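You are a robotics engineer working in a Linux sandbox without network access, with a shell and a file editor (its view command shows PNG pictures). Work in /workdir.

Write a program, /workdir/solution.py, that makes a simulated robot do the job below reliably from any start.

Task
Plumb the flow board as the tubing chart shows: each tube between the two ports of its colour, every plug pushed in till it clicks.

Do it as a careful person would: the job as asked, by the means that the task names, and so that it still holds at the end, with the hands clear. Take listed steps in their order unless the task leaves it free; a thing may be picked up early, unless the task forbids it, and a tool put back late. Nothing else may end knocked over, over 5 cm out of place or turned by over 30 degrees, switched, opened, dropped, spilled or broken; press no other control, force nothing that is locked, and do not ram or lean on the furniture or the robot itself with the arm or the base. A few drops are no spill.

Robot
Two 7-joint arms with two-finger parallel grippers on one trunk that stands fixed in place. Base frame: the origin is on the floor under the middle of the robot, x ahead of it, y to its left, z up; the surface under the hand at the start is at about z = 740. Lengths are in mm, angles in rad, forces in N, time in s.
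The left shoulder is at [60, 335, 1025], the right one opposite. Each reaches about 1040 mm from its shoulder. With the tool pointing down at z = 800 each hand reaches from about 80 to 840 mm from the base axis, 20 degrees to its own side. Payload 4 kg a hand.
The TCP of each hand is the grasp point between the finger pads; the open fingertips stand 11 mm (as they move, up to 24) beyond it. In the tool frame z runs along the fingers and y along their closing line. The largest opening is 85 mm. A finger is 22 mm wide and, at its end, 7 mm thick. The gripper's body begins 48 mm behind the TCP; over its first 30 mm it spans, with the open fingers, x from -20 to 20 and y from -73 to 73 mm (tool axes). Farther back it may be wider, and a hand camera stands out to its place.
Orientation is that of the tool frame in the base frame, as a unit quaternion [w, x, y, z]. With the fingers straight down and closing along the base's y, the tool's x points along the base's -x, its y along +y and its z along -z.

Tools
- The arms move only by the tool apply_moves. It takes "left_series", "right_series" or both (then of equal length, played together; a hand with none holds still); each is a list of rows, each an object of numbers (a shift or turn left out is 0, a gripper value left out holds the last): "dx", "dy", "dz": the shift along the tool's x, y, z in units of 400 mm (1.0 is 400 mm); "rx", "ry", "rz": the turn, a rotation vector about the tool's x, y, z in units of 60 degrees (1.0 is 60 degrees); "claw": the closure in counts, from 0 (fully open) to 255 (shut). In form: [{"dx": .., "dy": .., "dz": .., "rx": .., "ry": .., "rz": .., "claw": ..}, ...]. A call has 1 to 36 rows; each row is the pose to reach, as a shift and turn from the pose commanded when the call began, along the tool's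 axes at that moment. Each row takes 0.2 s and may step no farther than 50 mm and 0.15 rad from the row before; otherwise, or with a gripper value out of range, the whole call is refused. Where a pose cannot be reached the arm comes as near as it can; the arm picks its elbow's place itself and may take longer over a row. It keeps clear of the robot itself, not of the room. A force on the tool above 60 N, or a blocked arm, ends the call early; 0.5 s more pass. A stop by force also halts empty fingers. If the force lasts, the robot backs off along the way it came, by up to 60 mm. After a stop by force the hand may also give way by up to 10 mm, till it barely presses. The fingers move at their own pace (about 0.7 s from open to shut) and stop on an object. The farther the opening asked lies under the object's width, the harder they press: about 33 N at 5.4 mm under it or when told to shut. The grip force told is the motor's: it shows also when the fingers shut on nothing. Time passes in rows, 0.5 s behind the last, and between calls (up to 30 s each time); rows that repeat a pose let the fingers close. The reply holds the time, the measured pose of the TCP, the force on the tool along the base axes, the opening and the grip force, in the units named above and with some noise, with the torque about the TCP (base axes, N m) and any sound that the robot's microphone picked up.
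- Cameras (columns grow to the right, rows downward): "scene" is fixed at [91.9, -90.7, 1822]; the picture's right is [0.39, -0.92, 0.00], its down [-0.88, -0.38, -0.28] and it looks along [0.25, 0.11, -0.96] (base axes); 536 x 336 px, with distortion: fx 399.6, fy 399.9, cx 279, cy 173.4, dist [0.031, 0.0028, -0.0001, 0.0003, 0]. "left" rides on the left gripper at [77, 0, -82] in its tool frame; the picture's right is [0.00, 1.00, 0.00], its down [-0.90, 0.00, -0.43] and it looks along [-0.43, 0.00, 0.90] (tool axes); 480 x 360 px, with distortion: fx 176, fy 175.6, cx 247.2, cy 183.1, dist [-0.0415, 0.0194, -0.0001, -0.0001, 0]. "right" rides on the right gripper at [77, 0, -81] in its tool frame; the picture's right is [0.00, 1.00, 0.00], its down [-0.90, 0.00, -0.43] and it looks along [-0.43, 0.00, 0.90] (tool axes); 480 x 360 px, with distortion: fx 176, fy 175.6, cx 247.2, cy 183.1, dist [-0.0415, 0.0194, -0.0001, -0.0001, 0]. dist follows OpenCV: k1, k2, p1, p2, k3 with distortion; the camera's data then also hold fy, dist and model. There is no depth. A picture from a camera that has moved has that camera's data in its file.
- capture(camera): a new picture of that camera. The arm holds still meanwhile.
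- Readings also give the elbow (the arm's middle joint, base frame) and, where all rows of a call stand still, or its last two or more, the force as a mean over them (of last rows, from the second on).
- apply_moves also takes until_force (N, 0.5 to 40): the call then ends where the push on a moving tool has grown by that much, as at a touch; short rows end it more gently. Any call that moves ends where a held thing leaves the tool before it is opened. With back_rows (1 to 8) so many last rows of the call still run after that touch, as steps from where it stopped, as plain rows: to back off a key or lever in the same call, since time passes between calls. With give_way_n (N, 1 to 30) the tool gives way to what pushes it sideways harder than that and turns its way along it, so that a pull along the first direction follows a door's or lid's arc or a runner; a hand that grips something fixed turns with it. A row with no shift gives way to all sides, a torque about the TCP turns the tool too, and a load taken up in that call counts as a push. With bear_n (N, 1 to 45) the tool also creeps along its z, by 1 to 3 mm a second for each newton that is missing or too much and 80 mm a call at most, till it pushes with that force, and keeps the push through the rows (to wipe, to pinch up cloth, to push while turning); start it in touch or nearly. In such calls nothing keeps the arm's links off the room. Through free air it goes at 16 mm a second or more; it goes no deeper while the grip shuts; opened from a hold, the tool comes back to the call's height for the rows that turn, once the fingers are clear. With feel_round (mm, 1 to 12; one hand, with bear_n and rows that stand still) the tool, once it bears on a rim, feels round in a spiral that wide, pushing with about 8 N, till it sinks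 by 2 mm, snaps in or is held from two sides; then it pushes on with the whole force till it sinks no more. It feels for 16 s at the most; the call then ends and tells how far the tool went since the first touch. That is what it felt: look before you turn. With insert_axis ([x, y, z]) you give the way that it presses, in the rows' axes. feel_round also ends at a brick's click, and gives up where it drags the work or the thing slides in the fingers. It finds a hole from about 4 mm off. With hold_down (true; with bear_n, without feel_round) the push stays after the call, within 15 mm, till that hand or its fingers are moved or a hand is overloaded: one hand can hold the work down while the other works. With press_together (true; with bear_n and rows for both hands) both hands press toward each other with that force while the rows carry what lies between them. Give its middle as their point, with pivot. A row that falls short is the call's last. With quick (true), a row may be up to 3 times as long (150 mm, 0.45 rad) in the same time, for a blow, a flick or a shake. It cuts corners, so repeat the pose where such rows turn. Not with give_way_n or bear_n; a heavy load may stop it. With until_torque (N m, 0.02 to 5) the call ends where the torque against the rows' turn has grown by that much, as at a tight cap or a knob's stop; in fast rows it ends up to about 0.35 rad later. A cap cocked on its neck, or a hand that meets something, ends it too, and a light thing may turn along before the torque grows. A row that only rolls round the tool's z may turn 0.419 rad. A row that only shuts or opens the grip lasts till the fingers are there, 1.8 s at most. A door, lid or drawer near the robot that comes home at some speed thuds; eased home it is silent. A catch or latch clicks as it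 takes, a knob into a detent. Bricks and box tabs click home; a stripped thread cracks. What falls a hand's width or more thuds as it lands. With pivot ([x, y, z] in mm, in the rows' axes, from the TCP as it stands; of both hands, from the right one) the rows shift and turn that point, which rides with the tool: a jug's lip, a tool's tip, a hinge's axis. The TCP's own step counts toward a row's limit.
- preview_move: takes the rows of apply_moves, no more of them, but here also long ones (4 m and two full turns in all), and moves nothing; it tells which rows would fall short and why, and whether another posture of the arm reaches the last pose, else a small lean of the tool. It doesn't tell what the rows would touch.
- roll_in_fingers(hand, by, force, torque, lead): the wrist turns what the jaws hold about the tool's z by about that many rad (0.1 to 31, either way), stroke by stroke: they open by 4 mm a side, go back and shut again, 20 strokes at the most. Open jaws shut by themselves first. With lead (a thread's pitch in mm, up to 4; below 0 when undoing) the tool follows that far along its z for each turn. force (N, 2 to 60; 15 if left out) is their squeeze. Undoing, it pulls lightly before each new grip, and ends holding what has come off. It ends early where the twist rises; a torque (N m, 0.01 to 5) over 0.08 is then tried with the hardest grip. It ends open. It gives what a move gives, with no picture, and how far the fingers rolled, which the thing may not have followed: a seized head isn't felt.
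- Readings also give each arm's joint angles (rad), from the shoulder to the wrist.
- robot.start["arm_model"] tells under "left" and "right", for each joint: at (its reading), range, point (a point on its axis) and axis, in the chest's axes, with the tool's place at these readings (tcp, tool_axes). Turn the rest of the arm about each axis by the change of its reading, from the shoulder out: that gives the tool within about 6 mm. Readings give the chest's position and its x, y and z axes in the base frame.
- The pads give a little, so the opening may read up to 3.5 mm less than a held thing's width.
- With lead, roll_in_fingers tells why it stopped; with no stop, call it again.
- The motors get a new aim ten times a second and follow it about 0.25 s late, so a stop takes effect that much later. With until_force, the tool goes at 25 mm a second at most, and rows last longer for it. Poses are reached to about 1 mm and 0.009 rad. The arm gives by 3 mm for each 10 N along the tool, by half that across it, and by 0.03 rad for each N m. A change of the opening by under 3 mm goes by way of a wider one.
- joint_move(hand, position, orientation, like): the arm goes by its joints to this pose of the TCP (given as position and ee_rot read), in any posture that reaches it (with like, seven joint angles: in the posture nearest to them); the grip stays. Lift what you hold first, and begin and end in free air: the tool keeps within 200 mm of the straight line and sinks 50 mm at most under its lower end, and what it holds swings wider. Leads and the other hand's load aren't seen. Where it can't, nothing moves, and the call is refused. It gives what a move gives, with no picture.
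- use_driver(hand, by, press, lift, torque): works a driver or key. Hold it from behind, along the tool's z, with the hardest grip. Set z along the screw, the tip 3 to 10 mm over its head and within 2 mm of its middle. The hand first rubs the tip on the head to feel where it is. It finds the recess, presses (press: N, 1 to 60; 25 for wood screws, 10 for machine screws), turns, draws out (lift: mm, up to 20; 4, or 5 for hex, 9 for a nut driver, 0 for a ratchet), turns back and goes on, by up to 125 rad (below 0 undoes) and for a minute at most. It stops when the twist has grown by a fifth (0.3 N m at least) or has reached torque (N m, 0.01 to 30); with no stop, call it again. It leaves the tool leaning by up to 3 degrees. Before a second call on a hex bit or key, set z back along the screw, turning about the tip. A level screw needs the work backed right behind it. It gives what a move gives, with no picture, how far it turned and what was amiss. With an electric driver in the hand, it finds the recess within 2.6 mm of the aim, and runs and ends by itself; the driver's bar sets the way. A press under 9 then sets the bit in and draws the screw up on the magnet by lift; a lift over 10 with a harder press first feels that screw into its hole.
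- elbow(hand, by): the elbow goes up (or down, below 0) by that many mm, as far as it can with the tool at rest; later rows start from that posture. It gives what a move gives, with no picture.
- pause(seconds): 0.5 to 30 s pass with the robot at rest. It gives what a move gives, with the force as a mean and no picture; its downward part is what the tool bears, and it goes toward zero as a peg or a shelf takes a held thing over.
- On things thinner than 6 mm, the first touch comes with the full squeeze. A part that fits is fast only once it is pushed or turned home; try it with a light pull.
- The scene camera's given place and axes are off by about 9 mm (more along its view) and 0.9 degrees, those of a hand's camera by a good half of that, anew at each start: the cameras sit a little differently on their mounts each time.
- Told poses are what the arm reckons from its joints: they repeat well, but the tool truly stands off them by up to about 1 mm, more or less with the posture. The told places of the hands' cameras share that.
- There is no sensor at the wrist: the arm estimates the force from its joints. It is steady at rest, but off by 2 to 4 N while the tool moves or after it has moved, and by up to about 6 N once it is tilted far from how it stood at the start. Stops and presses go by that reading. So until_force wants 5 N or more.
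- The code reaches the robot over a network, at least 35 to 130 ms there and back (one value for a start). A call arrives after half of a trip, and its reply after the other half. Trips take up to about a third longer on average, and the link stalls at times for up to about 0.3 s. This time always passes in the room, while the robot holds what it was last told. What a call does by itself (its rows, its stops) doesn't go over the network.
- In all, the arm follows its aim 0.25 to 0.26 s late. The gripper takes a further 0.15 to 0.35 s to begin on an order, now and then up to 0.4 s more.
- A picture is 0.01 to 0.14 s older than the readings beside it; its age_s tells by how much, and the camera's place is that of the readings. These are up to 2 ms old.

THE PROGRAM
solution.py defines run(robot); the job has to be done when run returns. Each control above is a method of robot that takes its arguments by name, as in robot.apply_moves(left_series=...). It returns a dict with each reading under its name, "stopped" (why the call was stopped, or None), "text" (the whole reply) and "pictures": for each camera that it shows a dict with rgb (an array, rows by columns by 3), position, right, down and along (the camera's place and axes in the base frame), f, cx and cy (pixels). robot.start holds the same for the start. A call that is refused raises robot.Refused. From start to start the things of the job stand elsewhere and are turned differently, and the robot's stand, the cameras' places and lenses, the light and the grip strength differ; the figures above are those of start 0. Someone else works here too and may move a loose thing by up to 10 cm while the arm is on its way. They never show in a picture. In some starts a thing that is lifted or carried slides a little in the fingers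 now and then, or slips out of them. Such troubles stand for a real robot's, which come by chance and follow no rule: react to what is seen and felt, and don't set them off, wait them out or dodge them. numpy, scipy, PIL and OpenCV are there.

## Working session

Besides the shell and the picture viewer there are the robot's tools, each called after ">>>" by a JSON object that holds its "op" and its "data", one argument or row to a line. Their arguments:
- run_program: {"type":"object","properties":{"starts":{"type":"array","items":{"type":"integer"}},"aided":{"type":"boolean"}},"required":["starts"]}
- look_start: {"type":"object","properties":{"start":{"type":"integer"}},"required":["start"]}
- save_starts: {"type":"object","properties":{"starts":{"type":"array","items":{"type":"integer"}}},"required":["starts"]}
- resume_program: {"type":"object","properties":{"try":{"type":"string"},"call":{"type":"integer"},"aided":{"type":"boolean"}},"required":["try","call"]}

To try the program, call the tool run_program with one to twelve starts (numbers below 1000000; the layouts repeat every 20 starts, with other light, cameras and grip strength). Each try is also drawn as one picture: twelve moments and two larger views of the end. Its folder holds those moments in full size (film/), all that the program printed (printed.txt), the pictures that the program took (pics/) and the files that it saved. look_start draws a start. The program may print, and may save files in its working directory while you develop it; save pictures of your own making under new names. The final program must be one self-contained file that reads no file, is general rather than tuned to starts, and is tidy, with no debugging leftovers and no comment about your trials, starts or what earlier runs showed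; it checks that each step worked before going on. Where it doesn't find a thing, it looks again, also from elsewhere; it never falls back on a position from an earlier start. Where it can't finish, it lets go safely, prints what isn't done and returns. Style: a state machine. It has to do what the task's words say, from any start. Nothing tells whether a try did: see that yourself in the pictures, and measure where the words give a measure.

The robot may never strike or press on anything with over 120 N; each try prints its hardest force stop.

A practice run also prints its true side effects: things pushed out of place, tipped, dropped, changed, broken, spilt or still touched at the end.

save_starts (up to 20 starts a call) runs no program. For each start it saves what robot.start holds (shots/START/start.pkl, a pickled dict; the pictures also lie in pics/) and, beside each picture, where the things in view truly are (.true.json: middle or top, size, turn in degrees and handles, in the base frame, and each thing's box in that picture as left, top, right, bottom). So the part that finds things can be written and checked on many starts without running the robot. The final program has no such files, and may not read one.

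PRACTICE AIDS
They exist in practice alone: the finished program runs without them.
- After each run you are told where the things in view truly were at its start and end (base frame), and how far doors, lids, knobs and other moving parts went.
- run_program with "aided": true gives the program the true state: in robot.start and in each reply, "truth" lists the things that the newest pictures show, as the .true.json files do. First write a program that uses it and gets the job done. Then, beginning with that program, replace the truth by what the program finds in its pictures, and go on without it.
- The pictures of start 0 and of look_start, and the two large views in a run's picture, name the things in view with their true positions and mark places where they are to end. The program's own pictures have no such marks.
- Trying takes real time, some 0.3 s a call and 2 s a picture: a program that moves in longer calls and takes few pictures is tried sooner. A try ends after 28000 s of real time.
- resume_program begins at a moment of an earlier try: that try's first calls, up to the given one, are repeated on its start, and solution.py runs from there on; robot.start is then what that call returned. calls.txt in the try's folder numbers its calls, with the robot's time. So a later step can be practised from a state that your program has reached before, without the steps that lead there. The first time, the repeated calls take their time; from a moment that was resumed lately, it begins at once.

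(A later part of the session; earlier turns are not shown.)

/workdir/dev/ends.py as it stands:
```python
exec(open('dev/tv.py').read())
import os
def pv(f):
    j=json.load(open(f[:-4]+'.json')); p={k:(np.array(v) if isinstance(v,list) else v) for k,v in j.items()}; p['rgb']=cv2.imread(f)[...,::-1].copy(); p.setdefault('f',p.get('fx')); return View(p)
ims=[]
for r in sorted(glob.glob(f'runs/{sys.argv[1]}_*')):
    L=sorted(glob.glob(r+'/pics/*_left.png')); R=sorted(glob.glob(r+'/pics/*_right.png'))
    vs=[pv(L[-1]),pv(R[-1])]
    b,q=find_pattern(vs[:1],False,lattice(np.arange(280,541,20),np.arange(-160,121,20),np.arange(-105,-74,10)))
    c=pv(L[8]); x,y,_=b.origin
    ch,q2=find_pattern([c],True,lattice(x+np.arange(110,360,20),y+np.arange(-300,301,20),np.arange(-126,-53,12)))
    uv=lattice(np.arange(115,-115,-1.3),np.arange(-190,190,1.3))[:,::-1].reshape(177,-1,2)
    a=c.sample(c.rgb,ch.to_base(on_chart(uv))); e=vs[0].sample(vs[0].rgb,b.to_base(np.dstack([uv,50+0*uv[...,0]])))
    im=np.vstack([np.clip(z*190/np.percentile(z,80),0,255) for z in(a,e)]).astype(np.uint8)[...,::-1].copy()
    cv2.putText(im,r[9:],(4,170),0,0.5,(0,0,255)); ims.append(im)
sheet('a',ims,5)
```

>>> {"op": "run_program", "data": {
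  "starts": [962,966,967,970,971,973,974,978,980,984,988,992],
  "aided": false
}}

```text
start 962: the program ran to its end; ended at 640 s after 346 calls; force stops 0; side effects: none; picture: runs/108_start962/film.png
truly, at the start (base frame, mm): red tube middle [559.0, -309.0, 744.0]; red tube plug middle [463.0, -290.0, 747.0], turned 98.0 degrees; red tube plug middle [473.0, -355.0, 747.0], turned 103.0 degrees; yellow tube middle [576.0, -371.0, 743.0]; yellow tube plug middle [573.0, -213.0, 747.0], turned 89.0 degrees; yellow tube plug middle [579.0, -529.0, 747.0], turned 178.0 degrees; blue tube middle [479.0, -414.0, 743.0]; blue tube plug middle [392.0, -371.0, 747.0], turned 81.0 degrees; blue tube plug middle [384.0, -436.0, 747.0], turned 81.0 degrees; green tube middle [555.0, 361.0, 743.0]; green tube plug middle [458.0, 367.0, 747.0], turned 104.0 degrees; green tube plug middle [476.0, 304.0, 747.0], turned 104.0 degrees; black tube middle [524.0, 244.0, 743.0]; black tube plug middle [427.0, 255.0, 747.0], turned 101.0 degrees; black tube plug middle [442.0, 191.0, 747.0], turned 101.0 degrees; flow board middle [439.0, -67.0, 762.0], turned -94.0 degrees
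truly, at the end (base frame, mm): red tube middle [409.0, 66.0, 816.0]; red tube plug middle [411.0, 12.0, 795.0], turned -114.0 degrees; red tube plug middle [478.0, 71.0, 795.0], turned 12.0 degrees; yellow tube middle [426.0, 15.0, 862.0]; yellow tube plug middle [457.0, 9.0, 795.0], turned 71.0 degrees; yellow tube plug middle [454.0, -36.0, 796.0], turned -70.0 degrees; blue tube middle [480.0, -22.0, 811.0]; blue tube plug middle [408.0, -34.0, 795.0], turned 92.0 degrees; blue tube plug middle [498.0, -90.0, 795.0], turned -71.0 degrees; green tube middle [450.0, -209.0, 875.0]; green tube plug middle [419.0, -150.0, 795.0], turned 71.0 degrees; green tube plug middle [490.0, -215.0, 795.0], turned -87.0 degrees; black tube middle [383.0, -171.0, 877.0]; black tube plug middle [369.0, -102.0, 795.0], turned 72.0 degrees; black tube plug middle [416.0, -196.0, 795.0], turned -94.0 degrees; tubing chart middle [726.0, -170.0, 873.0], turned -93.0 degrees
All tubes are plumbed as the chart shows.

start 966: the program ran to its end; ended at 630 s after 333 calls; force stops 0; side effects: none; picture: runs/108_start966/film.png
truly, at the start (base frame, mm): red tube middle [406.0, -252.0, 743.0]; red tube plug middle [313.0, -221.0, 747.0], turned 89.0 degrees; red tube plug middle [314.0, -287.0, 747.0], turned 88.0 degrees; yellow tube middle [580.0, -179.0, 743.0]; yellow tube plug middle [548.0, -24.0, 747.0], turned 8.0 degrees; yellow tube plug middle [611.0, -333.0, 747.0], turned -172.0 degrees; blue tube middle [466.0, -331.0, 743.0]; blue tube plug middle [407.0, -253.0, 747.0], turned 144.0 degrees; blue tube plug middle [371.0, -309.0, 747.0], turned 54.0 degrees; green tube middle [385.0, 357.0, 743.0]; green tube plug middle [289.0, 375.0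, 747.0], turned 97.0 degrees; green tube plug middle [299.0, 310.0, 747.0], turned 97.0 degrees; black tube middle [502.0, 276.0, 743.0]; black tube plug middle [404.0, 273.0, 747.0], turned 110.0 degrees; black tube plug middle [428.0, 212.0, 747.0], turned 110.0 degrees; flow board middle [371.0, -7.0, 762.0], turned -93.0 degrees
truly, at the end (base frame, mm): red tube middle [366.0, 141.0, 803.0]; red tube plug middle [343.0, 72.0, 795.0], turned 94.0 degrees; red tube plug middle [410.0, 131.0, 796.0], turned -70.0 degrees; yellow tube middle [354.0, 68.0, 864.0]; yellow tube plug middle [388.0, 69.0, 795.0], turned 87.0 degrees; yellow tube plug middle [386.0, 23.0, 795.0], turned -70.0 degrees; blue tube middle [410.0, 35.0, 811.0]; blue tube plug middle [340.0, 26.0, 795.0], turned 89.0 degrees; blue tube plug middle [430.0, -31.0, 795.0], turned -71.0 degrees; green tube middle [355.0, -160.0, 860.0]; green tube plug middle [422.0, -156.0, 795.0], turned -45.0 degrees; green tube plug middle [351.0, -91.0, 795.0], turned 68.0 degrees; black tube middle [303.0, -122.0, 866.0]; black tube plug middle [301.0, -43.0, 795.0], turned 71.0 degrees; black tube plug middle [348.0, -136.0, 795.0], turned -90.0 degrees; tubing chart middle [710.0, 78.0, 873.0], turned -101.0 degrees
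All tubes are plumbed as the chart shows.

start 967: the program ran to its end; ended at 575 s after 311 calls; force stops 0; side effects: none; picture: runs/108_start967/film.png
truly, at the start (base frame, mm): red tube middle [559.0, -226.0, 744.0]; red tube plug middle [463.0, -247.0, 747.0], turned 121.0 degrees; red tube plug middle [498.0, -303.0, 747.0], turned 125.0 degrees; yellow tube middle [591.0, -293.0, 743.0]; yellow tube plug middle [575.0, -136.0, 747.0], turned 93.0 degrees; yellow tube plug middle [607.0, -450.0, 747.0], turned -177.0 degrees; blue tube middle [489.0, -343.0, 742.0]; blue tube plug middle [391.0, -315.0, 747.0], turned 98.0 degrees; blue tube plug middle [404.0, -380.0, 747.0], turned 99.0 degrees; green tube middle [534.0, 354.0, 743.0]; green tube plug middle [446.0, 397.0, 747.0], turned 81.0 degrees; green tube plug middle [439.0, 332.0, 747.0], turned 82.0 degrees; black tube middle [438.0, 223.0, 743.0]; black tube plug middle [362.0, 285.0, 747.0], turned 69.0 degrees; black tube plug middle [341.0, 222.0, 747.0], turned 69.0 degrees; flow board middle [429.0, 0.0, 762.0], turned -95.0 degrees
truly, at the end (base frame, mm): red tube middle [428.0, 148.0, 804.0]; red tube plug middle [403.0, 80.0, 795.0], turned 87.0 degrees; red tube plug middle [472.0, 137.0, 795.0], turned -70.0 degrees; yellow tube middle [420.0, 78.0, 867.0]; yellow tube plug middle [448.0, 75.0, 795.0], turned 69.0 degrees; yellow tube plug middle [445.0, 29.0, 796.0], turned -69.0 degrees; blue tube middle [466.0, 36.0, 810.0]; blue tube plug middle [399.0, 34.0, 795.0], turned 74.0 degrees; blue tube plug middle [487.0, -26.0, 795.0], turned -72.0 degrees; green tube middle [409.0, -154.0, 859.0]; green tube plug middle [476.0, -150.0, 795.0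], turned -52.0 degrees; green tube plug middle [406.0, -84.0, 795.0], turned 70.0 degrees; black tube middle [355.0, -112.0, 867.0]; black tube plug middle [358.0, -34.0, 795.0], turned 70.0 degrees; black tube plug middle [402.0, -128.0, 795.0], turned -95.0 degrees; flow board middle [429.0, 0.0, 762.0], turned -95.0 degrees
All tubes are plumbed as the chart shows.

start 970: the program ran to its end; ended at 631 s after 344 calls; force stops 0; side effects: none; picture: runs/108_start970/film.png
truly, at the start (base frame, mm): red tube middle [480.0, -329.0, 743.0]; red tube plug middle [415.0, -256.0, 747.0], turned 59.0 degrees; red tube plug middle [383.0, -314.0, 747.0], turned 59.0 degrees; yellow tube middle [592.0, -266.0, 743.0]; yellow tube plug middle [580.0, -108.0, 747.0], turned 1.0 degrees; yellow tube plug middle [604.0, -423.0, 747.0], turned -179.0 degrees; blue tube middle [579.0, -497.0, 743.0]; blue tube plug middle [517.0, -421.0, 747.0], turned 57.0 degrees; blue tube plug middle [483.0, -478.0, 747.0], turned 57.0 degrees; green tube middle [502.0, 318.0, 743.0]; green tube plug middle [429.0, 383.0, 747.0], turned 66.0 degrees; green tube plug middle [404.0, 322.0, 747.0], turned 66.0 degrees; black tube middle [437.0, 220.0, 743.0]; black tube plug middle [350.0, 264.0, 747.0], turned 81.0 degrees; black tube plug middle [341.0, 199.0, 747.0], turned 81.0 degrees; flow board middle [443.0, -43.0, 762.0], turned -93.0 degrees
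truly, at the end (base frame, mm): red tube middle [438.0, 105.0, 804.0]; red tube plug middle [415.0, 36.0, 795.0], turned 84.0 degrees; red tube plug middle [481.0, 96.0, 795.0], turned -70.0 degrees; yellow tube middle [425.0, 34.0, 862.0]; yellow tube plug middle [460.0, 33.0, 795.0], turned 84.0 degrees; yellow tube plug middle [458.0, -13.0, 795.0], turned -71.0 degrees; blue tube middle [480.0, -6.0, 804.0]; blue tube plug middle [412.0, -10.0, 795.0], turned 86.0 degrees; blue tube plug middle [502.0, -66.0, 795.0], turned -23.0 degrees; green tube middle [447.0, -192.0, 871.0]; green tube plug middle [423.0, -127.0, 796.0], turned 71.0 degrees; green tube plug middle [494.0, -191.0, 795.0], turned -97.0 degrees; black tube middle [385.0, -149.0, 876.0]; black tube plug middle [372.0, -79.0, 795.0], turned 71.0 degrees; black tube plug middle [420.0, -172.0, 795.0], turned -98.0 degrees; flow board middle [443.0, -43.0, 762.0], turned -93.0 degrees
All tubes are plumbed as the chart shows.

start 971: the program ran to its end; ended at 617 s after 335 calls; force stops 0; side effects: none; picture: runs/108_start971/film.png
truly, at the start (base frame, mm): red tube middle [403.0, -228.0, 743.0]; red tube plug middle [307.0, -206.0, 747.0], turned 95.0 degrees; red tube plug middle [315.0, -272.0, 747.0], turned 95.0 degrees; yellow tube middle [512.0, -303.0, 743.0]; yellow tube plug middle [511.0, -145.0, 747.0], turned -3.0 degrees; yellow tube plug middle [506.0, -460.0, 747.0], turned -8.0 degrees; blue tube middle [432.0, -382.0, 743.0]; blue tube plug middle [336.0, -359.0, 747.0], turned 95.0 degrees; blue tube plug middle [345.0, -425.0, 747.0], turned 93.0 degrees; green tube middle [456.0, 338.0, 743.0]; green tube plug middle [373.0, 389.0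, 747.0], turned 76.0 degrees; green tube plug middle [360.0, 324.0, 747.0], turned 76.0 degrees; black tube middle [379.0, 225.0, 743.0]; black tube plug middle [291.0, 266.0, 747.0], turned 83.0 degrees; black tube plug middle [285.0, 201.0, 747.0], turned 83.0 degrees; flow board middle [365.0, -4.0, 762.0], turned -88.0 degrees
truly, at the end (base frame, mm): red tube middle [347.0, 142.0, 803.0]; red tube plug middle [330.0, 72.0, 795.0], turned 96.0 degrees; red tube plug middle [391.0, 137.0, 795.0], turned -70.0 degrees; yellow tube middle [366.0, 16.0, 862.0]; yellow tube plug middle [376.0, 73.0, 795.0], turned 29.0 degrees; yellow tube plug middle [377.0, 27.0, 795.0], turned -34.0 degrees; blue tube middle [403.0, 44.0, 810.0]; blue tube plug middle [332.0, 26.0, 795.0], turned 95.0 degrees; blue tube plug middle [426.0, -23.0, 795.0], turned -70.0 degrees; green tube middle [382.0, -152.0, 871.0]; green tube plug middle [353.0, -90.0, 795.0], turned 70.0 degrees; green tube plug middle [429.0, -148.0, 795.0], turned -98.0 degrees; black tube middle [321.0, -112.0, 877.0]; black tube plug middle [298.0, -46.0, 795.0], turned 72.0 degrees; black tube plug middle [354.0, -135.0, 795.0], turned -89.0 degrees; flow board middle [365.0, -4.0, 762.0], turned -88.0 degrees
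All tubes are plumbed as the chart shows.

start 973: the program ran to its end; ended at 603 s after 323 calls; force stops 0; side effects: none; picture: runs/108_start973/film.png
truly, at the start (base frame, mm): red tube middle [456.0, -226.0, 743.0]; red tube plug middle [360.0, -213.0, 747.0], turned 100.0 degrees; red tube plug middle [373.0, -277.0, 747.0], turned 100.0 degrees; yellow tube middle [531.0, -251.0, 743.0]; yellow tube plug middle [516.0, -94.0, 747.0], turned 2.0 degrees; yellow tube plug middle [545.0, -408.0, 747.0], turned -178.0 degrees; blue tube middle [387.0, -399.0, 743.0]; blue tube plug middle [294.0, -369.0, 747.0], turned 90.0 degrees; blue tube plug middle [296.0, -435.0, 747.0], turned 90.0 degrees; green tube middle [388.0, 348.0, 742.0]; green tube plug middle [302.0, 390.0, 747.0], turned 80.0 degrees; green tube plug middle [292.0, 324.0, 747.0], turned 80.0 degrees; black tube middle [517.0, 313.0, 743.0]; black tube plug middle [420.0, 302.0, 747.0], turned 114.0 degrees; black tube plug middle [449.0, 243.0, 747.0], turned 114.0 degrees; flow board middle [381.0, -6.0, 762.0], turned -93.0 degrees
truly, at the end (base frame, mm): red tube middle [372.0, 140.0, 804.0]; red tube plug middle [352.0, 72.0, 795.0], turned 97.0 degrees; red tube plug middle [418.0, 132.0, 795.0], turned -69.0 degrees; yellow tube middle [369.0, 68.0, 869.0]; yellow tube plug middle [397.0, 70.0, 796.0], turned 73.0 degrees; yellow tube plug middle [396.0, 24.0, 795.0], turned -70.0 degrees; blue tube middle [422.0, 40.0, 810.0]; blue tube plug middle [350.0, 27.0, 796.0], turned 91.0 degrees; blue tube plug middle [440.0, -29.0, 795.0], turned -69.0 degrees; green tube middle [360.0, -164.0, 836.0]; green tube plug middle [434.0, -154.0, 795.0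], turned -47.0 degrees; green tube plug middle [362.0, -90.0, 795.0], turned 71.0 degrees; black tube middle [288.0, -120.0, 830.0]; black tube plug middle [360.0, -135.0, 795.0], turned -50.0 degrees; black tube plug middle [311.0, -43.0, 796.0], turned 67.0 degrees; flow board middle [381.0, -6.0, 762.0], turned -93.0 degrees
All tubes are plumbed as the chart shows.

start 974: the program ran to its end; ended at 629 s after 328 calls; force stops 0; side effects: none; picture: runs/108_start974/film.png
truly, at the start (base frame, mm): red tube middle [329.0, -314.0, 742.0]; red tube plug middle [243.0, -271.0, 747.0], turned 83.0 degrees; red tube plug middle [235.0, -336.0, 747.0], turned 83.0 degrees; yellow tube middle [498.0, -268.0, 743.0]; yellow tube plug middle [491.0, -110.0, 747.0], turned -3.0 degrees; yellow tube plug middle [504.0, -426.0, 747.0], turned -89.0 degrees; blue tube middle [491.0, -329.0, 744.0]; blue tube plug middle [397.0, -304.0, 747.0], turned -92.0 degrees; blue tube plug middle [402.0, -370.0, 747.0], turned -72.0 degrees; green tube middle [425.0, 362.0, 743.0]; green tube plug middle [328.0, 365.0, 747.0], turned 106.0 degrees; green tube plug middle [348.0, 302.0, 747.0], turned 106.0 degrees; black tube middle [400.0, 224.0, 743.0]; black tube plug middle [306.0, 249.0, 747.0], turned 93.0 degrees; black tube plug middle [311.0, 183.0, 747.0], turned 93.0 degrees; tubing chart middle [646.0, -66.0, 873.0], turned -92.0 degrees
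truly, at the end (base frame, mm): red tube middle [354.0, 85.0, 802.0]; red tube plug middle [329.0, 16.0, 795.0], turned 89.0 degrees; red tube plug middle [394.0, 78.0, 795.0], turned -71.0 degrees; yellow tube middle [324.0, -6.0, 839.0]; yellow tube plug middle [375.0, 14.0, 796.0], turned 100.0 degrees; yellow tube plug middle [374.0, -32.0, 795.0], turned -134.0 degrees; blue tube middle [397.0, -21.0, 806.0]; blue tube plug middle [328.0, -31.0, 795.0], turned 84.0 degrees; blue tube plug middle [420.0, -84.0, 795.0], turned -71.0 degrees; green tube middle [350.0, -215.0, 860.0]; green tube plug middle [417.0, -209.0, 795.0], turned -49.0 degrees; green tube plug middle [343.0, -147.0, 795.0], turned 69.0 degrees; black tube middle [297.0, -178.0, 868.0]; black tube plug middle [291.0, -101.0, 795.0], turned 70.0 degrees; black tube plug middle [342.0, -192.0, 795.0], turned -81.0 degrees; flow board middle [360.0, -62.0, 762.0], turned -91.0 degrees
All tubes are plumbed as the chart shows.

start 978: the program ran to its end; ended at 784 s after 412 calls; force stops 0; side effects: none; picture: runs/108_start978/film.png
truly, at the start (base frame, mm): red tube middle [495.0, -244.0, 745.0]; red tube plug middle [399.0, -225.0, 747.0], turned 98.0 degrees; red tube plug middle [409.0, -290.0, 747.0], turned 100.0 degrees; yellow tube middle [523.0, -237.0, 743.0]; yellow tube plug middle [538.0, -80.0, 747.0], turned -8.0 degrees; yellow tube plug middle [507.0, -394.0, 747.0], turned -6.0 degrees; blue tube middle [454.0, -367.0, 742.0]; blue tube plug middle [362.0, -339.0, 747.0], turned 94.0 degrees; blue tube plug middle [369.0, -405.0, 747.0], turned 95.0 degrees; green tube middle [417.0, 403.0, 743.0]; green tube plug middle [323.0, 430.0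, 747.0], turned 91.0 degrees; green tube plug middle [327.0, 364.0, 747.0], turned 91.0 degrees; black tube middle [484.0, 310.0, 743.0]; black tube plug middle [391.0, 280.0, 747.0], turned 125.0 degrees; black tube plug middle [431.0, 228.0, 747.0], turned 126.0 degrees; flow board middle [390.0, 3.0, 762.0], turned -92.0 degrees
truly, at the end (base frame, mm): red tube middle [428.0, 121.0, 813.0]; red tube plug middle [359.0, 81.0, 795.0], turned 88.0 degrees; red tube plug middle [424.0, 143.0, 795.0], turned -22.0 degrees; yellow tube middle [370.0, 83.0, 860.0]; yellow tube plug middle [405.0, 80.0, 796.0], turned 51.0 degrees; yellow tube plug middle [404.0, 34.0, 795.0], turned -46.0 degrees; blue tube middle [433.0, 42.0, 807.0]; blue tube plug middle [358.0, 35.0, 795.0], turned 64.0 degrees; blue tube plug middle [450.0, -18.0, 795.0], turned -71.0 degrees; green tube middle [403.0, -142.0, 874.0]; green tube plug middle [373.0, -81.0, 795.0], turned 71.0 degrees; green tube plug middle [446.0, -143.0, 795.0], turned -91.0 degrees; black tube middle [385.0, -57.0, 815.0]; black tube plug middle [321.0, -35.0, 795.0], turned 85.0 degrees; black tube plug middle [372.0, -126.0, 795.0], turned -88.0 degrees; flow board middle [390.0, 3.0, 762.0], turned -92.0 degrees
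plug_in (black): the plug didn't click in the port 'waste'
plug_in (black): the plug didn't click in the port 'waste'
All tubes are plumbed as the chart shows.

start 980: the program ran to its end; ended at 609 s after 328 calls; force stops 0; side effects: none; picture: runs/108_start980/film.png
truly, at the start (base frame, mm): red tube middle [447.0, -254.0, 743.0]; red tube plug middle [358.0, -200.0, 747.0], turned 69.0 degrees; red tube plug middle [364.0, -245.0, 747.0], turned 137.0 degrees; yellow tube middle [515.0, -215.0, 743.0]; yellow tube plug middle [484.0, -60.0, 747.0], turned 8.0 degrees; yellow tube plug middle [546.0, -370.0, 747.0], turned -172.0 degrees; blue tube middle [442.0, -314.0, 743.0]; blue tube plug middle [344.0, -321.0, 747.0], turned 111.0 degrees; blue tube plug middle [369.0, -378.0, 747.0], turned 109.0 degrees; green tube middle [370.0, 415.0, 743.0]; green tube plug middle [282.0, 458.0, 747.0], turned 82.0 degrees; green tube plug middle [275.0, 392.0, 747.0], turned 82.0 degrees; black tube middle [392.0, 268.0, 743.0]; black tube plug middle [318.0, 332.0, 747.0], turned 66.0 degrees; black tube plug middle [294.0, 271.0, 747.0], turned 67.0 degrees; tubing chart middle [682.0, 28.0, 873.0], turned -102.0 degrees
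truly, at the end (base frame, mm): red tube middle [324.0, 190.0, 804.0]; red tube plug middle [361.0, 181.0, 796.0], turned 110.0 degrees; red tube plug middle [298.0, 118.0, 795.0], turned -129.0 degrees; yellow tube middle [300.0, 121.0, 844.0]; yellow tube plug middle [344.0, 118.0, 795.0], turned 78.0 degrees; yellow tube plug middle [343.0, 72.0, 795.0], turned -69.0 degrees; blue tube middle [310.0, 9.0, 829.0]; blue tube plug middle [390.0, 20.0, 795.0], turned -68.0 degrees; blue tube plug middle [298.0, 72.0, 795.0], turned 52.0 degrees; green tube middle [344.0, -107.0, 872.0]; green tube plug middle [315.0, -44.0, 795.0], turned 71.0 degrees; green tube plug middle [390.0, -105.0, 795.0], turned -94.0 degrees; black tube middle [278.0, -68.0, 876.0]; black tube plug middle [262.0, 1.0, 796.0], turned 72.0 degrees; black tube plug middle [315.0, -89.0, 795.0], turned -103.0 degrees; flow board middle [330.0, 41.0, 762.0], turned -90.0 degrees
All tubes are plumbed as the chart shows.

start 984: the program ran to its end; ended at 629 s after 330 calls; force stops 0; side effects: none; picture: runs/108_start984/film.png
truly, at the start (base frame, mm): red tube middle [494.0, -227.0, 744.0]; red tube plug middle [396.0, -233.0, 747.0], turned 110.0 degrees; red tube plug middle [423.0, -293.0, 747.0], turned -172.0 degrees; yellow tube middle [542.0, -231.0, 743.0]; yellow tube plug middle [554.0, -74.0, 747.0], turned -4.0 degrees; yellow tube plug middle [525.0, -388.0, 747.0], turned 168.0 degrees; blue tube middle [393.0, -307.0, 743.0]; blue tube plug middle [296.0, -319.0, 747.0], turned 114.0 degrees; blue tube plug middle [325.0, -378.0, 747.0], turned 114.0 degrees; green tube middle [447.0, 356.0, 743.0]; green tube plug middle [365.0, 408.0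, 747.0], turned 76.0 degrees; green tube plug middle [350.0, 344.0, 747.0], turned 76.0 degrees; black tube middle [477.0, 209.0, 743.0]; black tube plug middle [399.0, 269.0, 747.0], turned 70.0 degrees; black tube plug middle [379.0, 206.0, 747.0], turned 75.0 degrees; tubing chart middle [684.0, -6.0, 873.0], turned -88.0 degrees
truly, at the end (base frame, mm): red tube middle [356.0, 136.0, 802.0]; red tube plug middle [347.0, 65.0, 795.0], turned 90.0 degrees; red tube plug middle [403.0, 135.0, 795.0], turned -70.0 degrees; yellow tube middle [352.0, 75.0, 840.0]; yellow tube plug middle [392.0, 70.0, 795.0], turned 73.0 degrees; yellow tube plug middle [397.0, 24.0, 795.0], turned -69.0 degrees; blue tube middle [424.0, 34.0, 801.0]; blue tube plug middle [352.0, 19.0, 795.0], turned 94.0 degrees; blue tube plug middle [449.0, -23.0, 796.0], turned -71.0 degrees; green tube middle [416.0, -154.0, 872.0]; green tube plug middle [381.0, -94.0, 795.0], turned 71.0 degrees; green tube plug middle [462.0, -147.0, 795.0], turned -91.0 degrees; black tube middle [386.0, -77.0, 802.0]; black tube plug middle [324.0, -55.0, 795.0], turned 50.0 degrees; black tube plug middle [386.0, -139.0, 795.0], turned -95.0 degrees; flow board middle [388.0, -8.0, 762.0], turned -84.0 degrees
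All tubes are plumbed as the chart shows.

start 988: the program ran to its end; ended at 629 s after 338 calls; force stops 0; side effects: none; picture: runs/108_start988/film.png
truly, at the start (base frame, mm): red tube middle [422.0, -266.0, 743.0]; red tube plug middle [336.0, -219.0, 747.0], turned 79.0 degrees; red tube plug middle [327.0, -284.0, 747.0], turned 78.0 degrees; yellow tube middle [490.0, -226.0, 744.0]; yellow tube plug middle [459.0, -71.0, 747.0], turned 9.0 degrees; yellow tube plug middle [522.0, -381.0, 747.0], turned -86.0 degrees; blue tube middle [502.0, -326.0, 743.0]; blue tube plug middle [413.0, -340.0, 747.0], turned 119.0 degrees; blue tube plug middle [423.0, -388.0, 747.0], turned 109.0 degrees; green tube middle [384.0, 368.0, 743.0]; green tube plug middle [314.0, 437.0, 747.0], turned 63.0 degrees; green tube plug middle [287.0, 377.0, 747.0], turned 63.0 degrees; black tube middle [343.0, 268.0, 743.0]; black tube plug middle [248.0, 291.0, 747.0], turned 94.0 degrees; black tube plug middle [255.0, 226.0, 747.0], turned 94.0 degrees; tubing chart middle [651.0, -28.0, 873.0], turned -80.0 degrees
truly, at the end (base frame, mm): red tube middle [321.0, 153.0, 804.0]; red tube plug middle [300.0, 84.0, 795.0], turned 90.0 degrees; red tube plug middle [364.0, 147.0, 796.0], turned -71.0 degrees; yellow tube middle [311.0, 84.0, 863.0]; yellow tube plug middle [346.0, 83.0, 796.0], turned 51.0 degrees; yellow tube plug middle [346.0, 37.0, 795.0], turned -47.0 degrees; blue tube middle [367.0, 44.0, 805.0]; blue tube plug middle [300.0, 38.0, 795.0], turned 83.0 degrees; blue tube plug middle [392.0, -14.0, 795.0], turned -16.0 degrees; green tube middle [344.0, -142.0, 872.0]; green tube plug middle [316.0, -78.0, 795.0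], turned 71.0 degrees; green tube plug middle [390.0, -140.0, 795.0], turned -96.0 degrees; black tube middle [283.0, -99.0, 877.0]; black tube plug middle [263.0, -32.0, 795.0], turned 71.0 degrees; black tube plug middle [315.0, -123.0, 795.0], turned -92.0 degrees; tubing chart middle [651.0, -28.0, 873.0], turned -80.0 degrees
All tubes are plumbed as the chart shows.

start 992: the program ran to its end; ended at 785 s after 413 calls; force stops 0; side effects: none; picture: runs/108_start992/film.png
truly, at the start (base frame, mm): red tube middle [535.0, -188.0, 743.0]; red tube plug middle [437.0, -179.0, 747.0], turned 103.0 degrees; red tube plug middle [454.0, -243.0, 747.0], turned 103.0 degrees; yellow tube middle [579.0, -250.0, 743.0]; yellow tube plug middle [627.0, -100.0, 747.0], turned -21.0 degrees; yellow tube plug middle [532.0, -401.0, 747.0], turned 156.0 degrees; blue tube middle [637.0, -306.0, 745.0]; blue tube plug middle [550.0, -267.0, 747.0], turned 84.0 degrees; blue tube plug middle [541.0, -321.0, 748.0], turned 169.0 degrees; green tube middle [640.0, 383.0, 743.0]; green tube plug middle [572.0, 453.0, 747.0], turned 62.0 degrees; green tube plug middle [543.0, 394.0, 747.0], turned 62.0 degrees; black tube middle [520.0, 263.0, 743.0]; black tube plug middle [448.0, 330.0, 747.0], turned 64.0 degrees; black tube plug middle [422.0, 269.0, 747.0], turned 65.0 degrees; flow board middle [479.0, 36.0, 762.0], turned -87.0 degrees
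truly, at the end (base frame, mm): red tube middle [459.0, 181.0, 804.0]; red tube plug middle [442.0, 111.0, 795.0], turned 90.0 degrees; red tube plug middle [502.0, 178.0, 796.0], turned -70.0 degrees; yellow tube middle [447.0, 78.0, 855.0]; yellow tube plug middle [488.0, 114.0, 795.0], turned 73.0 degrees; yellow tube plug middle [491.0, 67.0, 795.0], turned -69.0 degrees; blue tube middle [466.0, 24.0, 800.0]; blue tube plug middle [541.0, 19.0, 796.0], turned -156.0 degrees; blue tube plug middle [445.0, 66.0, 795.0], turned 59.0 degrees; green tube middle [475.0, -122.0, 845.0]; green tube plug middle [547.0, -106.0, 795.0], turned -50.0 degrees; green tube plug middle [469.0, -49.0, 795.0], turned 70.0 degrees; black tube middle [416.0, -91.0, 855.0]; black tube plug middle [413.0, -7.0, 796.0], turned 70.0 degrees; black tube plug middle [471.0, -95.0, 795.0], turned -90.0 degrees; flow board middle [479.0, 36.0, 762.0], turned -87.0 degrees
plug_in (blue): the plug slipped from the right hand
plug_in (yellow): the plug didn't click in the port 'injector 3'
plug_in (yellow): the plug didn't click in the port 'injector 3'
All tubes are plumbed as the chart shows.
```

```bash
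cd /workdir && for d in runs/108_start*; do echo "--- $d"; cat $d/printed.txt; done; python dev/ends.py 108
```

```text
--- runs/108_start962
All tubes are plumbed as the chart shows.
--- runs/108_start966
All tubes are plumbed as the chart shows.
--- runs/108_start967
All tubes are plumbed as the chart shows.
--- runs/108_start970
All tubes are plumbed as the chart shows.
--- runs/108_start971
All tubes are plumbed as the chart shows.
--- runs/108_start973
All tubes are plumbed as the chart shows.
--- runs/108_start974
All tubes are plumbed as the chart shows.
--- runs/108_start978
plug_in (black): the plug didn't click in the port 'waste'
plug_in (black): the plug didn't click in the port 'waste'
All tubes are plumbed as the chart shows.
--- runs/108_start980
All tubes are plumbed as the chart shows.
--- runs/108_start984
All tubes are plumbed as the chart shows.
--- runs/108_start988
All tubes are plumbed as the chart shows.
--- runs/108_start992
plug_in (blue): the plug slipped from the right hand
plug_in (yellow): the plug didn't click in the port 'injector 3'
plug_in (yellow): the plug didn't click in the port 'injector 3'
All tubes are plumbed as the chart shows.
```

View /workdir/v/a.png

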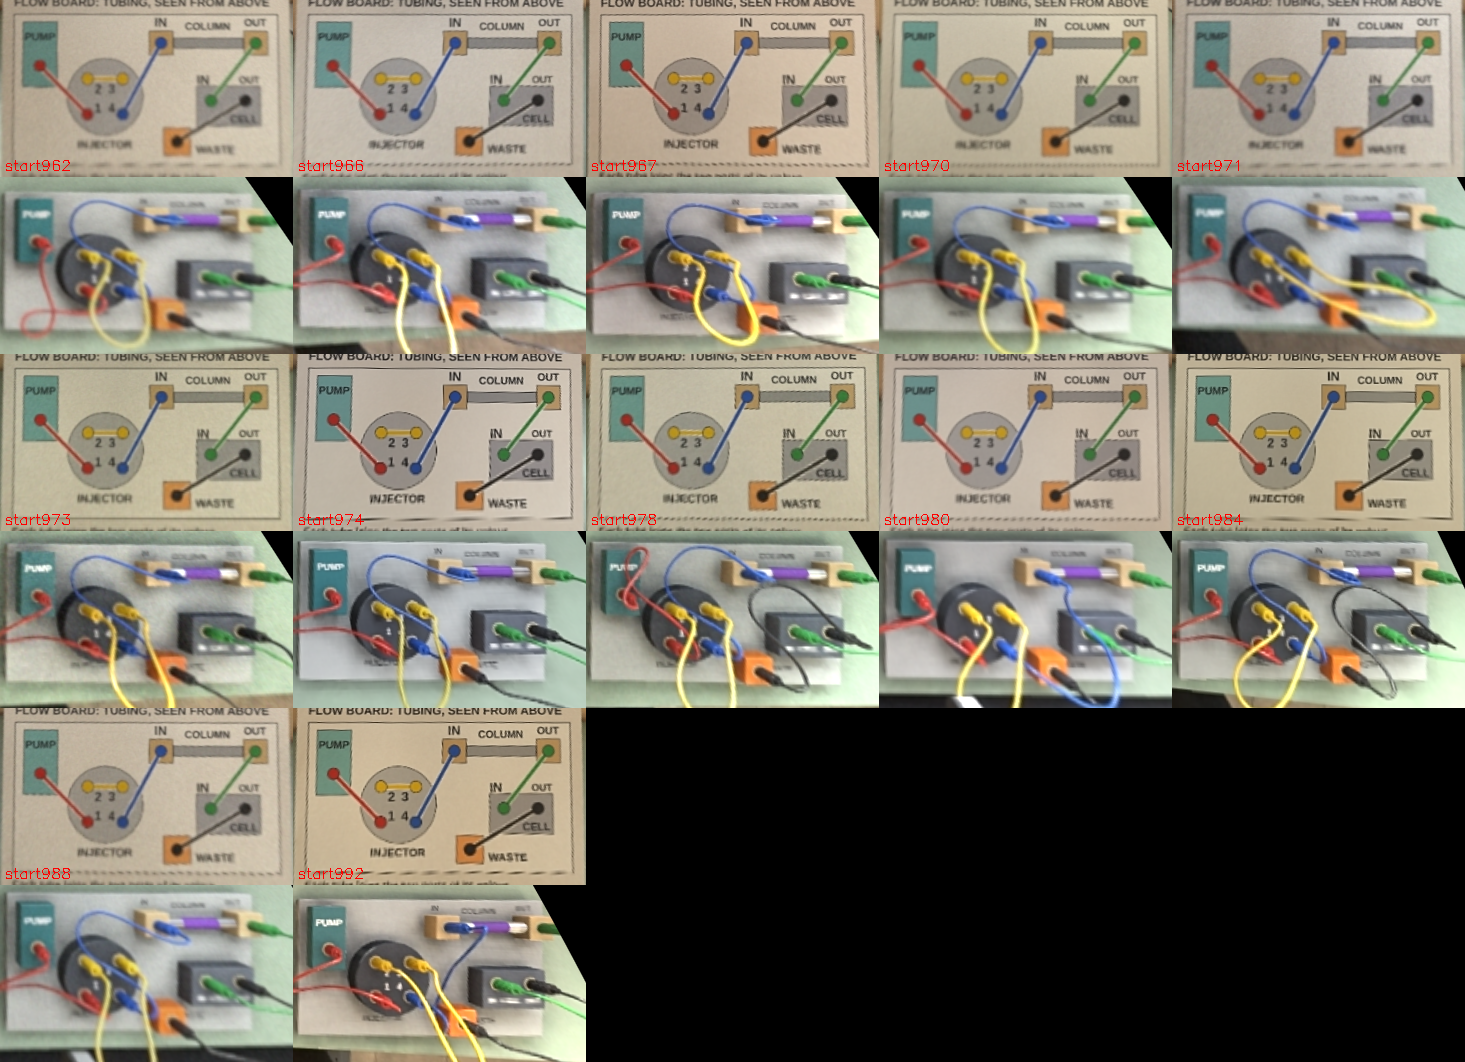

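```bash
cd /workdir && cat dev/ends.py; ls runs/108_start992 runs/108_start992/film; sed -n 1,140p solution.py
```

```text
exec(open('dev/tv.py').read())
import os
def pv(f):
    j=json.load(open(f[:-4]+'.json')); p={k:(np.array(v) if isinstance(v,list) else v) for k,v in j.items()}; p['rgb']=cv2.imread(f)[...,::-1].copy(); p.setdefault('f',p.get('fx')); return View(p)
ims=[]
for r in sorted(glob.glob(f'runs/{sys.argv[1]}_*')):
    L=sorted(glob.glob(r+'/pics/*_left.png')); R=sorted(glob.glob(r+'/pics/*_right.png'))
    vs=[pv(L[-1]),pv(R[-1])]
    b,q=find_pattern(vs[:1],False,lattice(np.arange(280,541,20),np.arange(-160,121,20),np.arange(-105,-74,10)))
    c=pv(L[8]); x,y,_=b.origin
    ch,q2=find_pattern([c],True,lattice(x+np.arange(110,360,20),y+np.arange(-300,301,20),np.arange(-126,-53,12)))
    uv=lattice(np.arange(115,-115,-1.3),np.arange(-190,190,1.3))[:,::-1].reshape(177,-1,2)
    a=c.sample(c.rgb,ch.to_base(on_chart(uv))); e=vs[0].sample(vs[0].rgb,b.to_base(np.dstack([uv,50+0*uv[...,0]])))
    im=np.vstack([np.clip(z*190/np.percentile(z,80),0,255) for z in(a,e)]).astype(np.uint8)[...,::-1].copy()
    cv2.putText(im,r[9:],(4,170),0,0.5,(0,0,255)); ims.append(im)
sheet('a',ims,5)
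runs/108_start992:
calls.txt
film
film.png
pics
printed.txt
solution.py

runs/108_start992/film:
00_0s.png
01_24s.png
02_62s.png
03_98s.png
04_128s.png
05_171s.png
06_247s.png
07_308s.png
08_389s.png
09_488s.png
10_684s.png
11_785s.png
"""Plumb the flow board as its tubing chart shows.

The program finds the board, calibrates both hand cameras on its ports and reads the chart.
For each tube, one hand lifts a plug so that the other plug hangs tip down, where the second
hand takes it. If the first hand's hold doesn't suit for pushing, the hands change roles and
it takes its plug anew in the same way. Then both plugs are pushed into their ports till they
click. At the end the cameras check every port. Lengths are in mm, angles in degrees.
"""
import contextlib
import itertools
import re
from collections import Counter
from dataclasses import dataclass
from enum import Enum, auto

import cv2
import numpy as np
from scipy.ndimage import maximum_filter
from scipy.optimize import least_squares
from scipy.spatial.transform import Rotation

# ---------------------------------------------------------------- the things of the job

TABLE_Z = 740.0
COLOURS = ("red", "yellow", "green", "blue", "black")

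# Board frame: u to the right along the long side, v away from the robot, z up from the table.
PLATE_HALF = (175.0, 98.0)
PLATE_TOP = 17.0
PORT_TOP = 45.0
PORTS = {
    "pump": (-140, 30), "injector 1": (-77, -33), "injector 2": (-77, 13),
    "injector 3": (-31, 13), "injector 4": (-31, -33), "column in": (20, 60),
    "column out": (145, 60), "cell in": (85, -15), "cell out": (130, -15), "waste": (40, -68),
}
RINGED_PORTS = [name for name in PORTS if not name.startswith("column")]
RING_RADIUS, HOLE_RADIUS = 9.0, 3.0
# Middle, half size, corner radius, height, colour on the board, colour on the chart.
BLOCKS = [
    ((-140, 45), (22.5, 42.5), 0, 45, (55, 115, 120), (95, 155, 145)),
    ((-54, -10), (50, 50), 50, 45, (75, 75, 85), (150, 150, 150)),
    ((82, 60), (48, 7), 0, 39, (125, 85, 170), (130, 130, 130)),
    ((20, 60), (15, 15), 0, 45, (225, 195, 150), (170, 140, 95)),
    ((145, 60), (15, 15), 0, 45, (225, 195, 150), (170, 140, 95)),
    ((108, -22), (41, 25), 0, 45, (95, 98, 112), (140, 140, 145)),
    ((40, -68), (18, 18), 0, 45, (230, 125, 45), (195, 125, 65)),
]
PLATE_RGB, PAPER_RGB = (165, 162, 162), (190, 182, 165)

# The chart is a leaning sheet with an enlarged drawing of the board.
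CHART_HALF_WIDTH, CHART_LENGTH, CHART_DEPTH, CHART_LEAN = 210.0, 300.0, 195.0, 62.0
CHART_SCALE, CHART_MIDDLE = 1.1, 167.0
# The colours of the dots on its ports, as shares of the paper's colour.
INKS = {"red": (0.73, 0.25, 0.23), "yellow": (0.92, 0.77, 0.22), "green": (0.31, 0.60, 0.34),
        "blue": (0.24, 0.38, 0.75), "black": (0.23, 0.21, 0.19)}

# Parts of a plug: from and to along its axis (0 is its middle, the tip is ahead), and radius.
NECK, BODY, TIP = (-20.0, -14.0, 3.5), (-14.0, 10.0, 7.0), (10.0, 20.0, 2.5)
TUBE_RADIUS = 1.6
LOOP_REACH = 135.0  # a seated tube stays this near to the point between the necks of its plugs
LOOP_LEAN = 45.0  # and the hands leave it leaning toward the robot by about this much

UP = np.array([0.0, 0.0, 1.0])
AHEAD = np.array([1.0, 0.0, 0.0])
LEFT = np.array([0.0, 1.0, 0.0])
FINGERS_DOWN = np.diag([1.0, -1.0, -1.0])


# ---------------------------------------------------------------- geometry

def unit(vectors):
    return vectors / (np.linalg.norm(vectors, axis=-1, keepdims=True) + 1e-12)


def level(heading):
    """The level unit vector with this heading."""
    angle = np.radians(heading)
    return np.stack([np.cos(angle), np.sin(angle), 0 * angle], axis=-1)


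def heading_of(vector):
    return np.degrees(np.arctan2(vector[1], vector[0]))


def wrapped(angle):
    return (angle + 180) % 360 - 180


def turn(axis, angle):
    return Rotation.from_rotvec(np.radians(angle) * axis).as_matrix()


def tool_axes(heading, roll=0.0, lean=0.0):
    """Fingers down, the camera on the side of `heading`; the wrist leans to that side and rolls across."""
    return turn(UP, heading) @ turn(AHEAD, roll) @ turn(LEFT, lean) @ FINGERS_DOWN


def lattice(*ranges):
    return np.stack(np.meshgrid(*ranges, indexing="ij"), axis=-1).reshape(-1, len(ranges))


def climb(score, start, spread, rounds=10, count=300):
    """Maximise a vectorised score near `start` by the cross-entropy method."""
    random = np.random.default_rng(0)
    best = middle = np.array(start, float)
    spread = np.array(spread, float)
    for _ in range(rounds):
        tries = np.vstack([best, middle + spread * random.standard_normal((count, len(best)))])
        scores = score(tries)
        elite = tries[np.argsort(-scores)[:count // 12]]
        best, middle = elite[0], elite.mean(axis=0)
        spread = 0.3 * spread + 0.7 * elite.std(axis=0)
    return best, scores.max()


class Frame:
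    """The place of a thing that stands on the table."""

    def __init__(self, x, y, z, yaw):
        self.origin = np.array([x, y, z], float)
        self.yaw = yaw
        self.axes = turn(UP, yaw)

    def to_base(self, points):
        return self.origin + np.asarray(points, float) @ self.axes.T

    def to_local(self, points):
        return (points - self.origin) @ self.axes


@dataclass
class Plug:
    middle: np.ndarray
    axis: np.ndarray
    score: float = 0.0

    @property
    def tip(self):
        return self.middle + TIP[1] * self.axis
```

View /workdir/runs/108_start992/film.png

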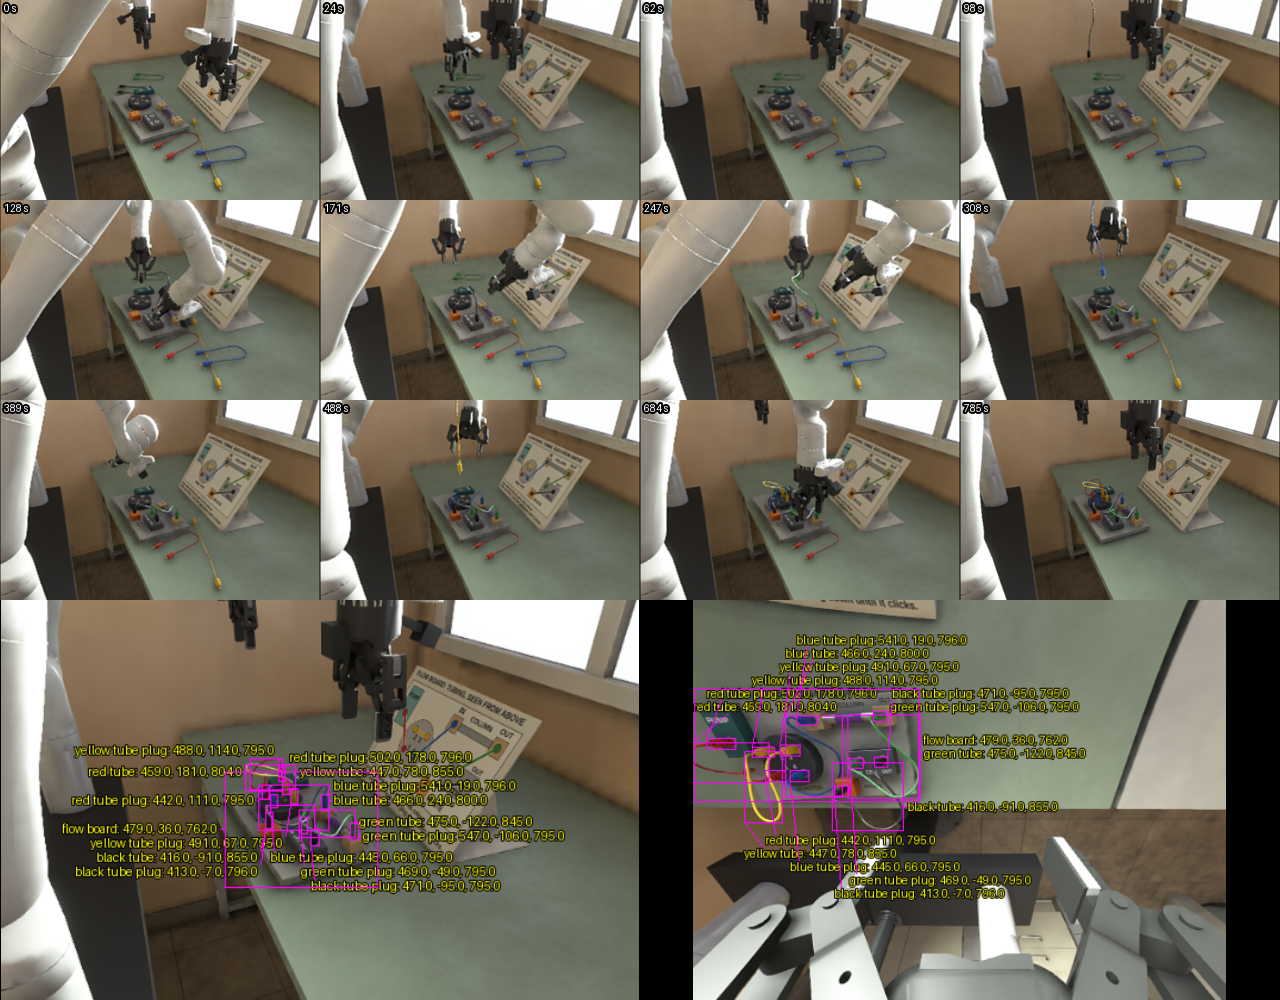

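View /workdir/runs/108_start978/film.png

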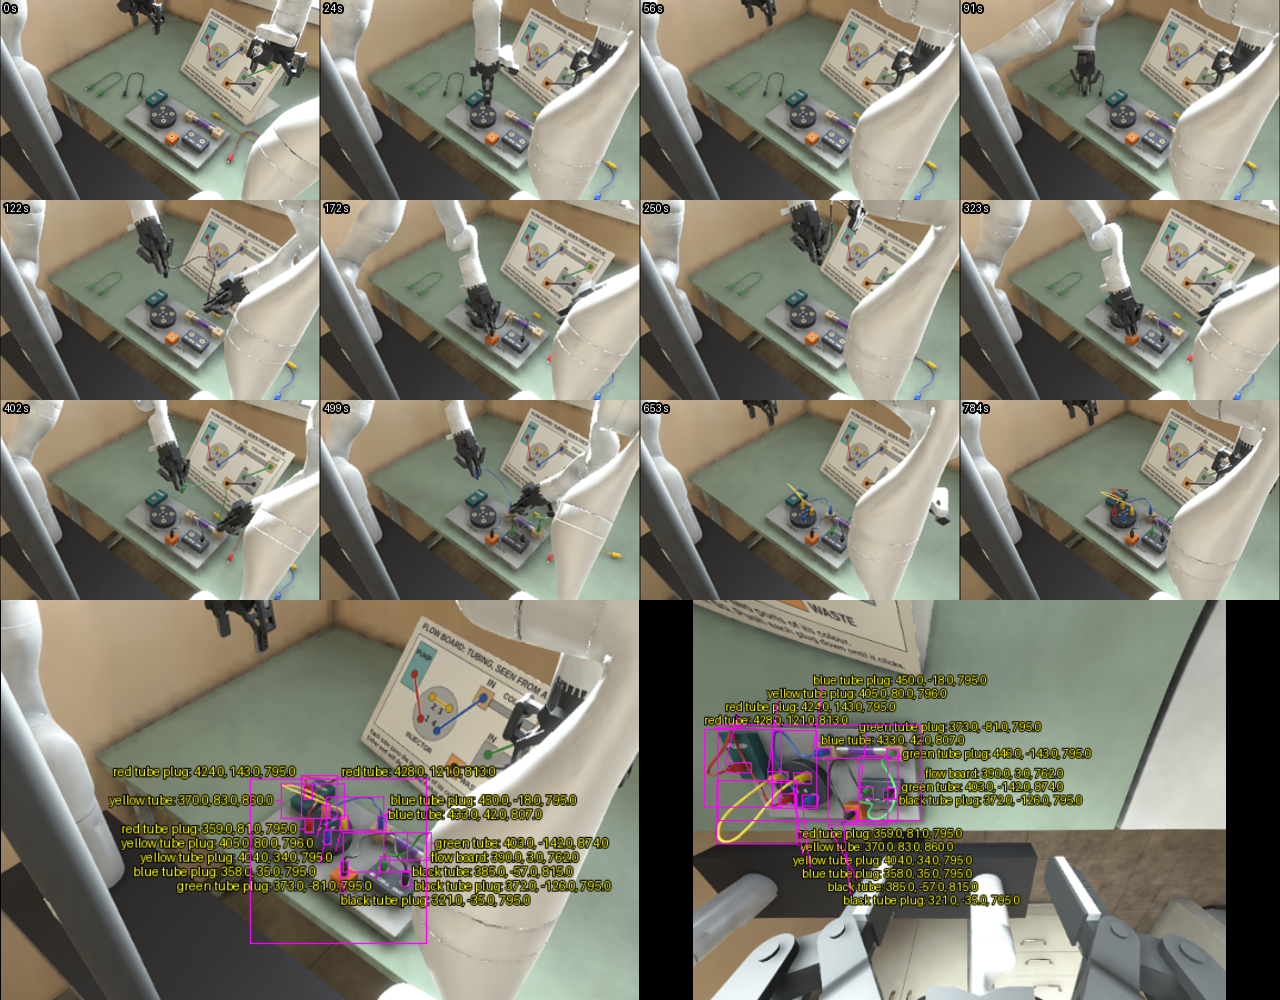

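```bash
cd /workdir && head -5 runs/108_start992/calls.txt | cut -c1-300; for d in runs/108_start*; do echo "$d clicks $(grep -ci click $d/calls.txt) thuds $(grep -ci thud $d/calls.txt)"; done; cmp solution.py final_v20.py && echo same
```

```text
1 0.1 s capture
2 0.1 s capture
3 0.2 s capture
4 2.3 s apply_moves
5 10.4 s joint_move
runs/108_start962 clicks 0 thuds 0
runs/108_start966 clicks 0 thuds 0
runs/108_start967 clicks 0 thuds 0
runs/108_start970 clicks 0 thuds 0
runs/108_start971 clicks 0 thuds 0
runs/108_start973 clicks 0 thuds 0
runs/108_start974 clicks 0 thuds 0
runs/108_start978 clicks 0 thuds 0
runs/108_start980 clicks 0 thuds 0
runs/108_start984 clicks 0 thuds 0
runs/108_start988 clicks 0 thuds 0
runs/108_start992 clicks 0 thuds 0
same
```

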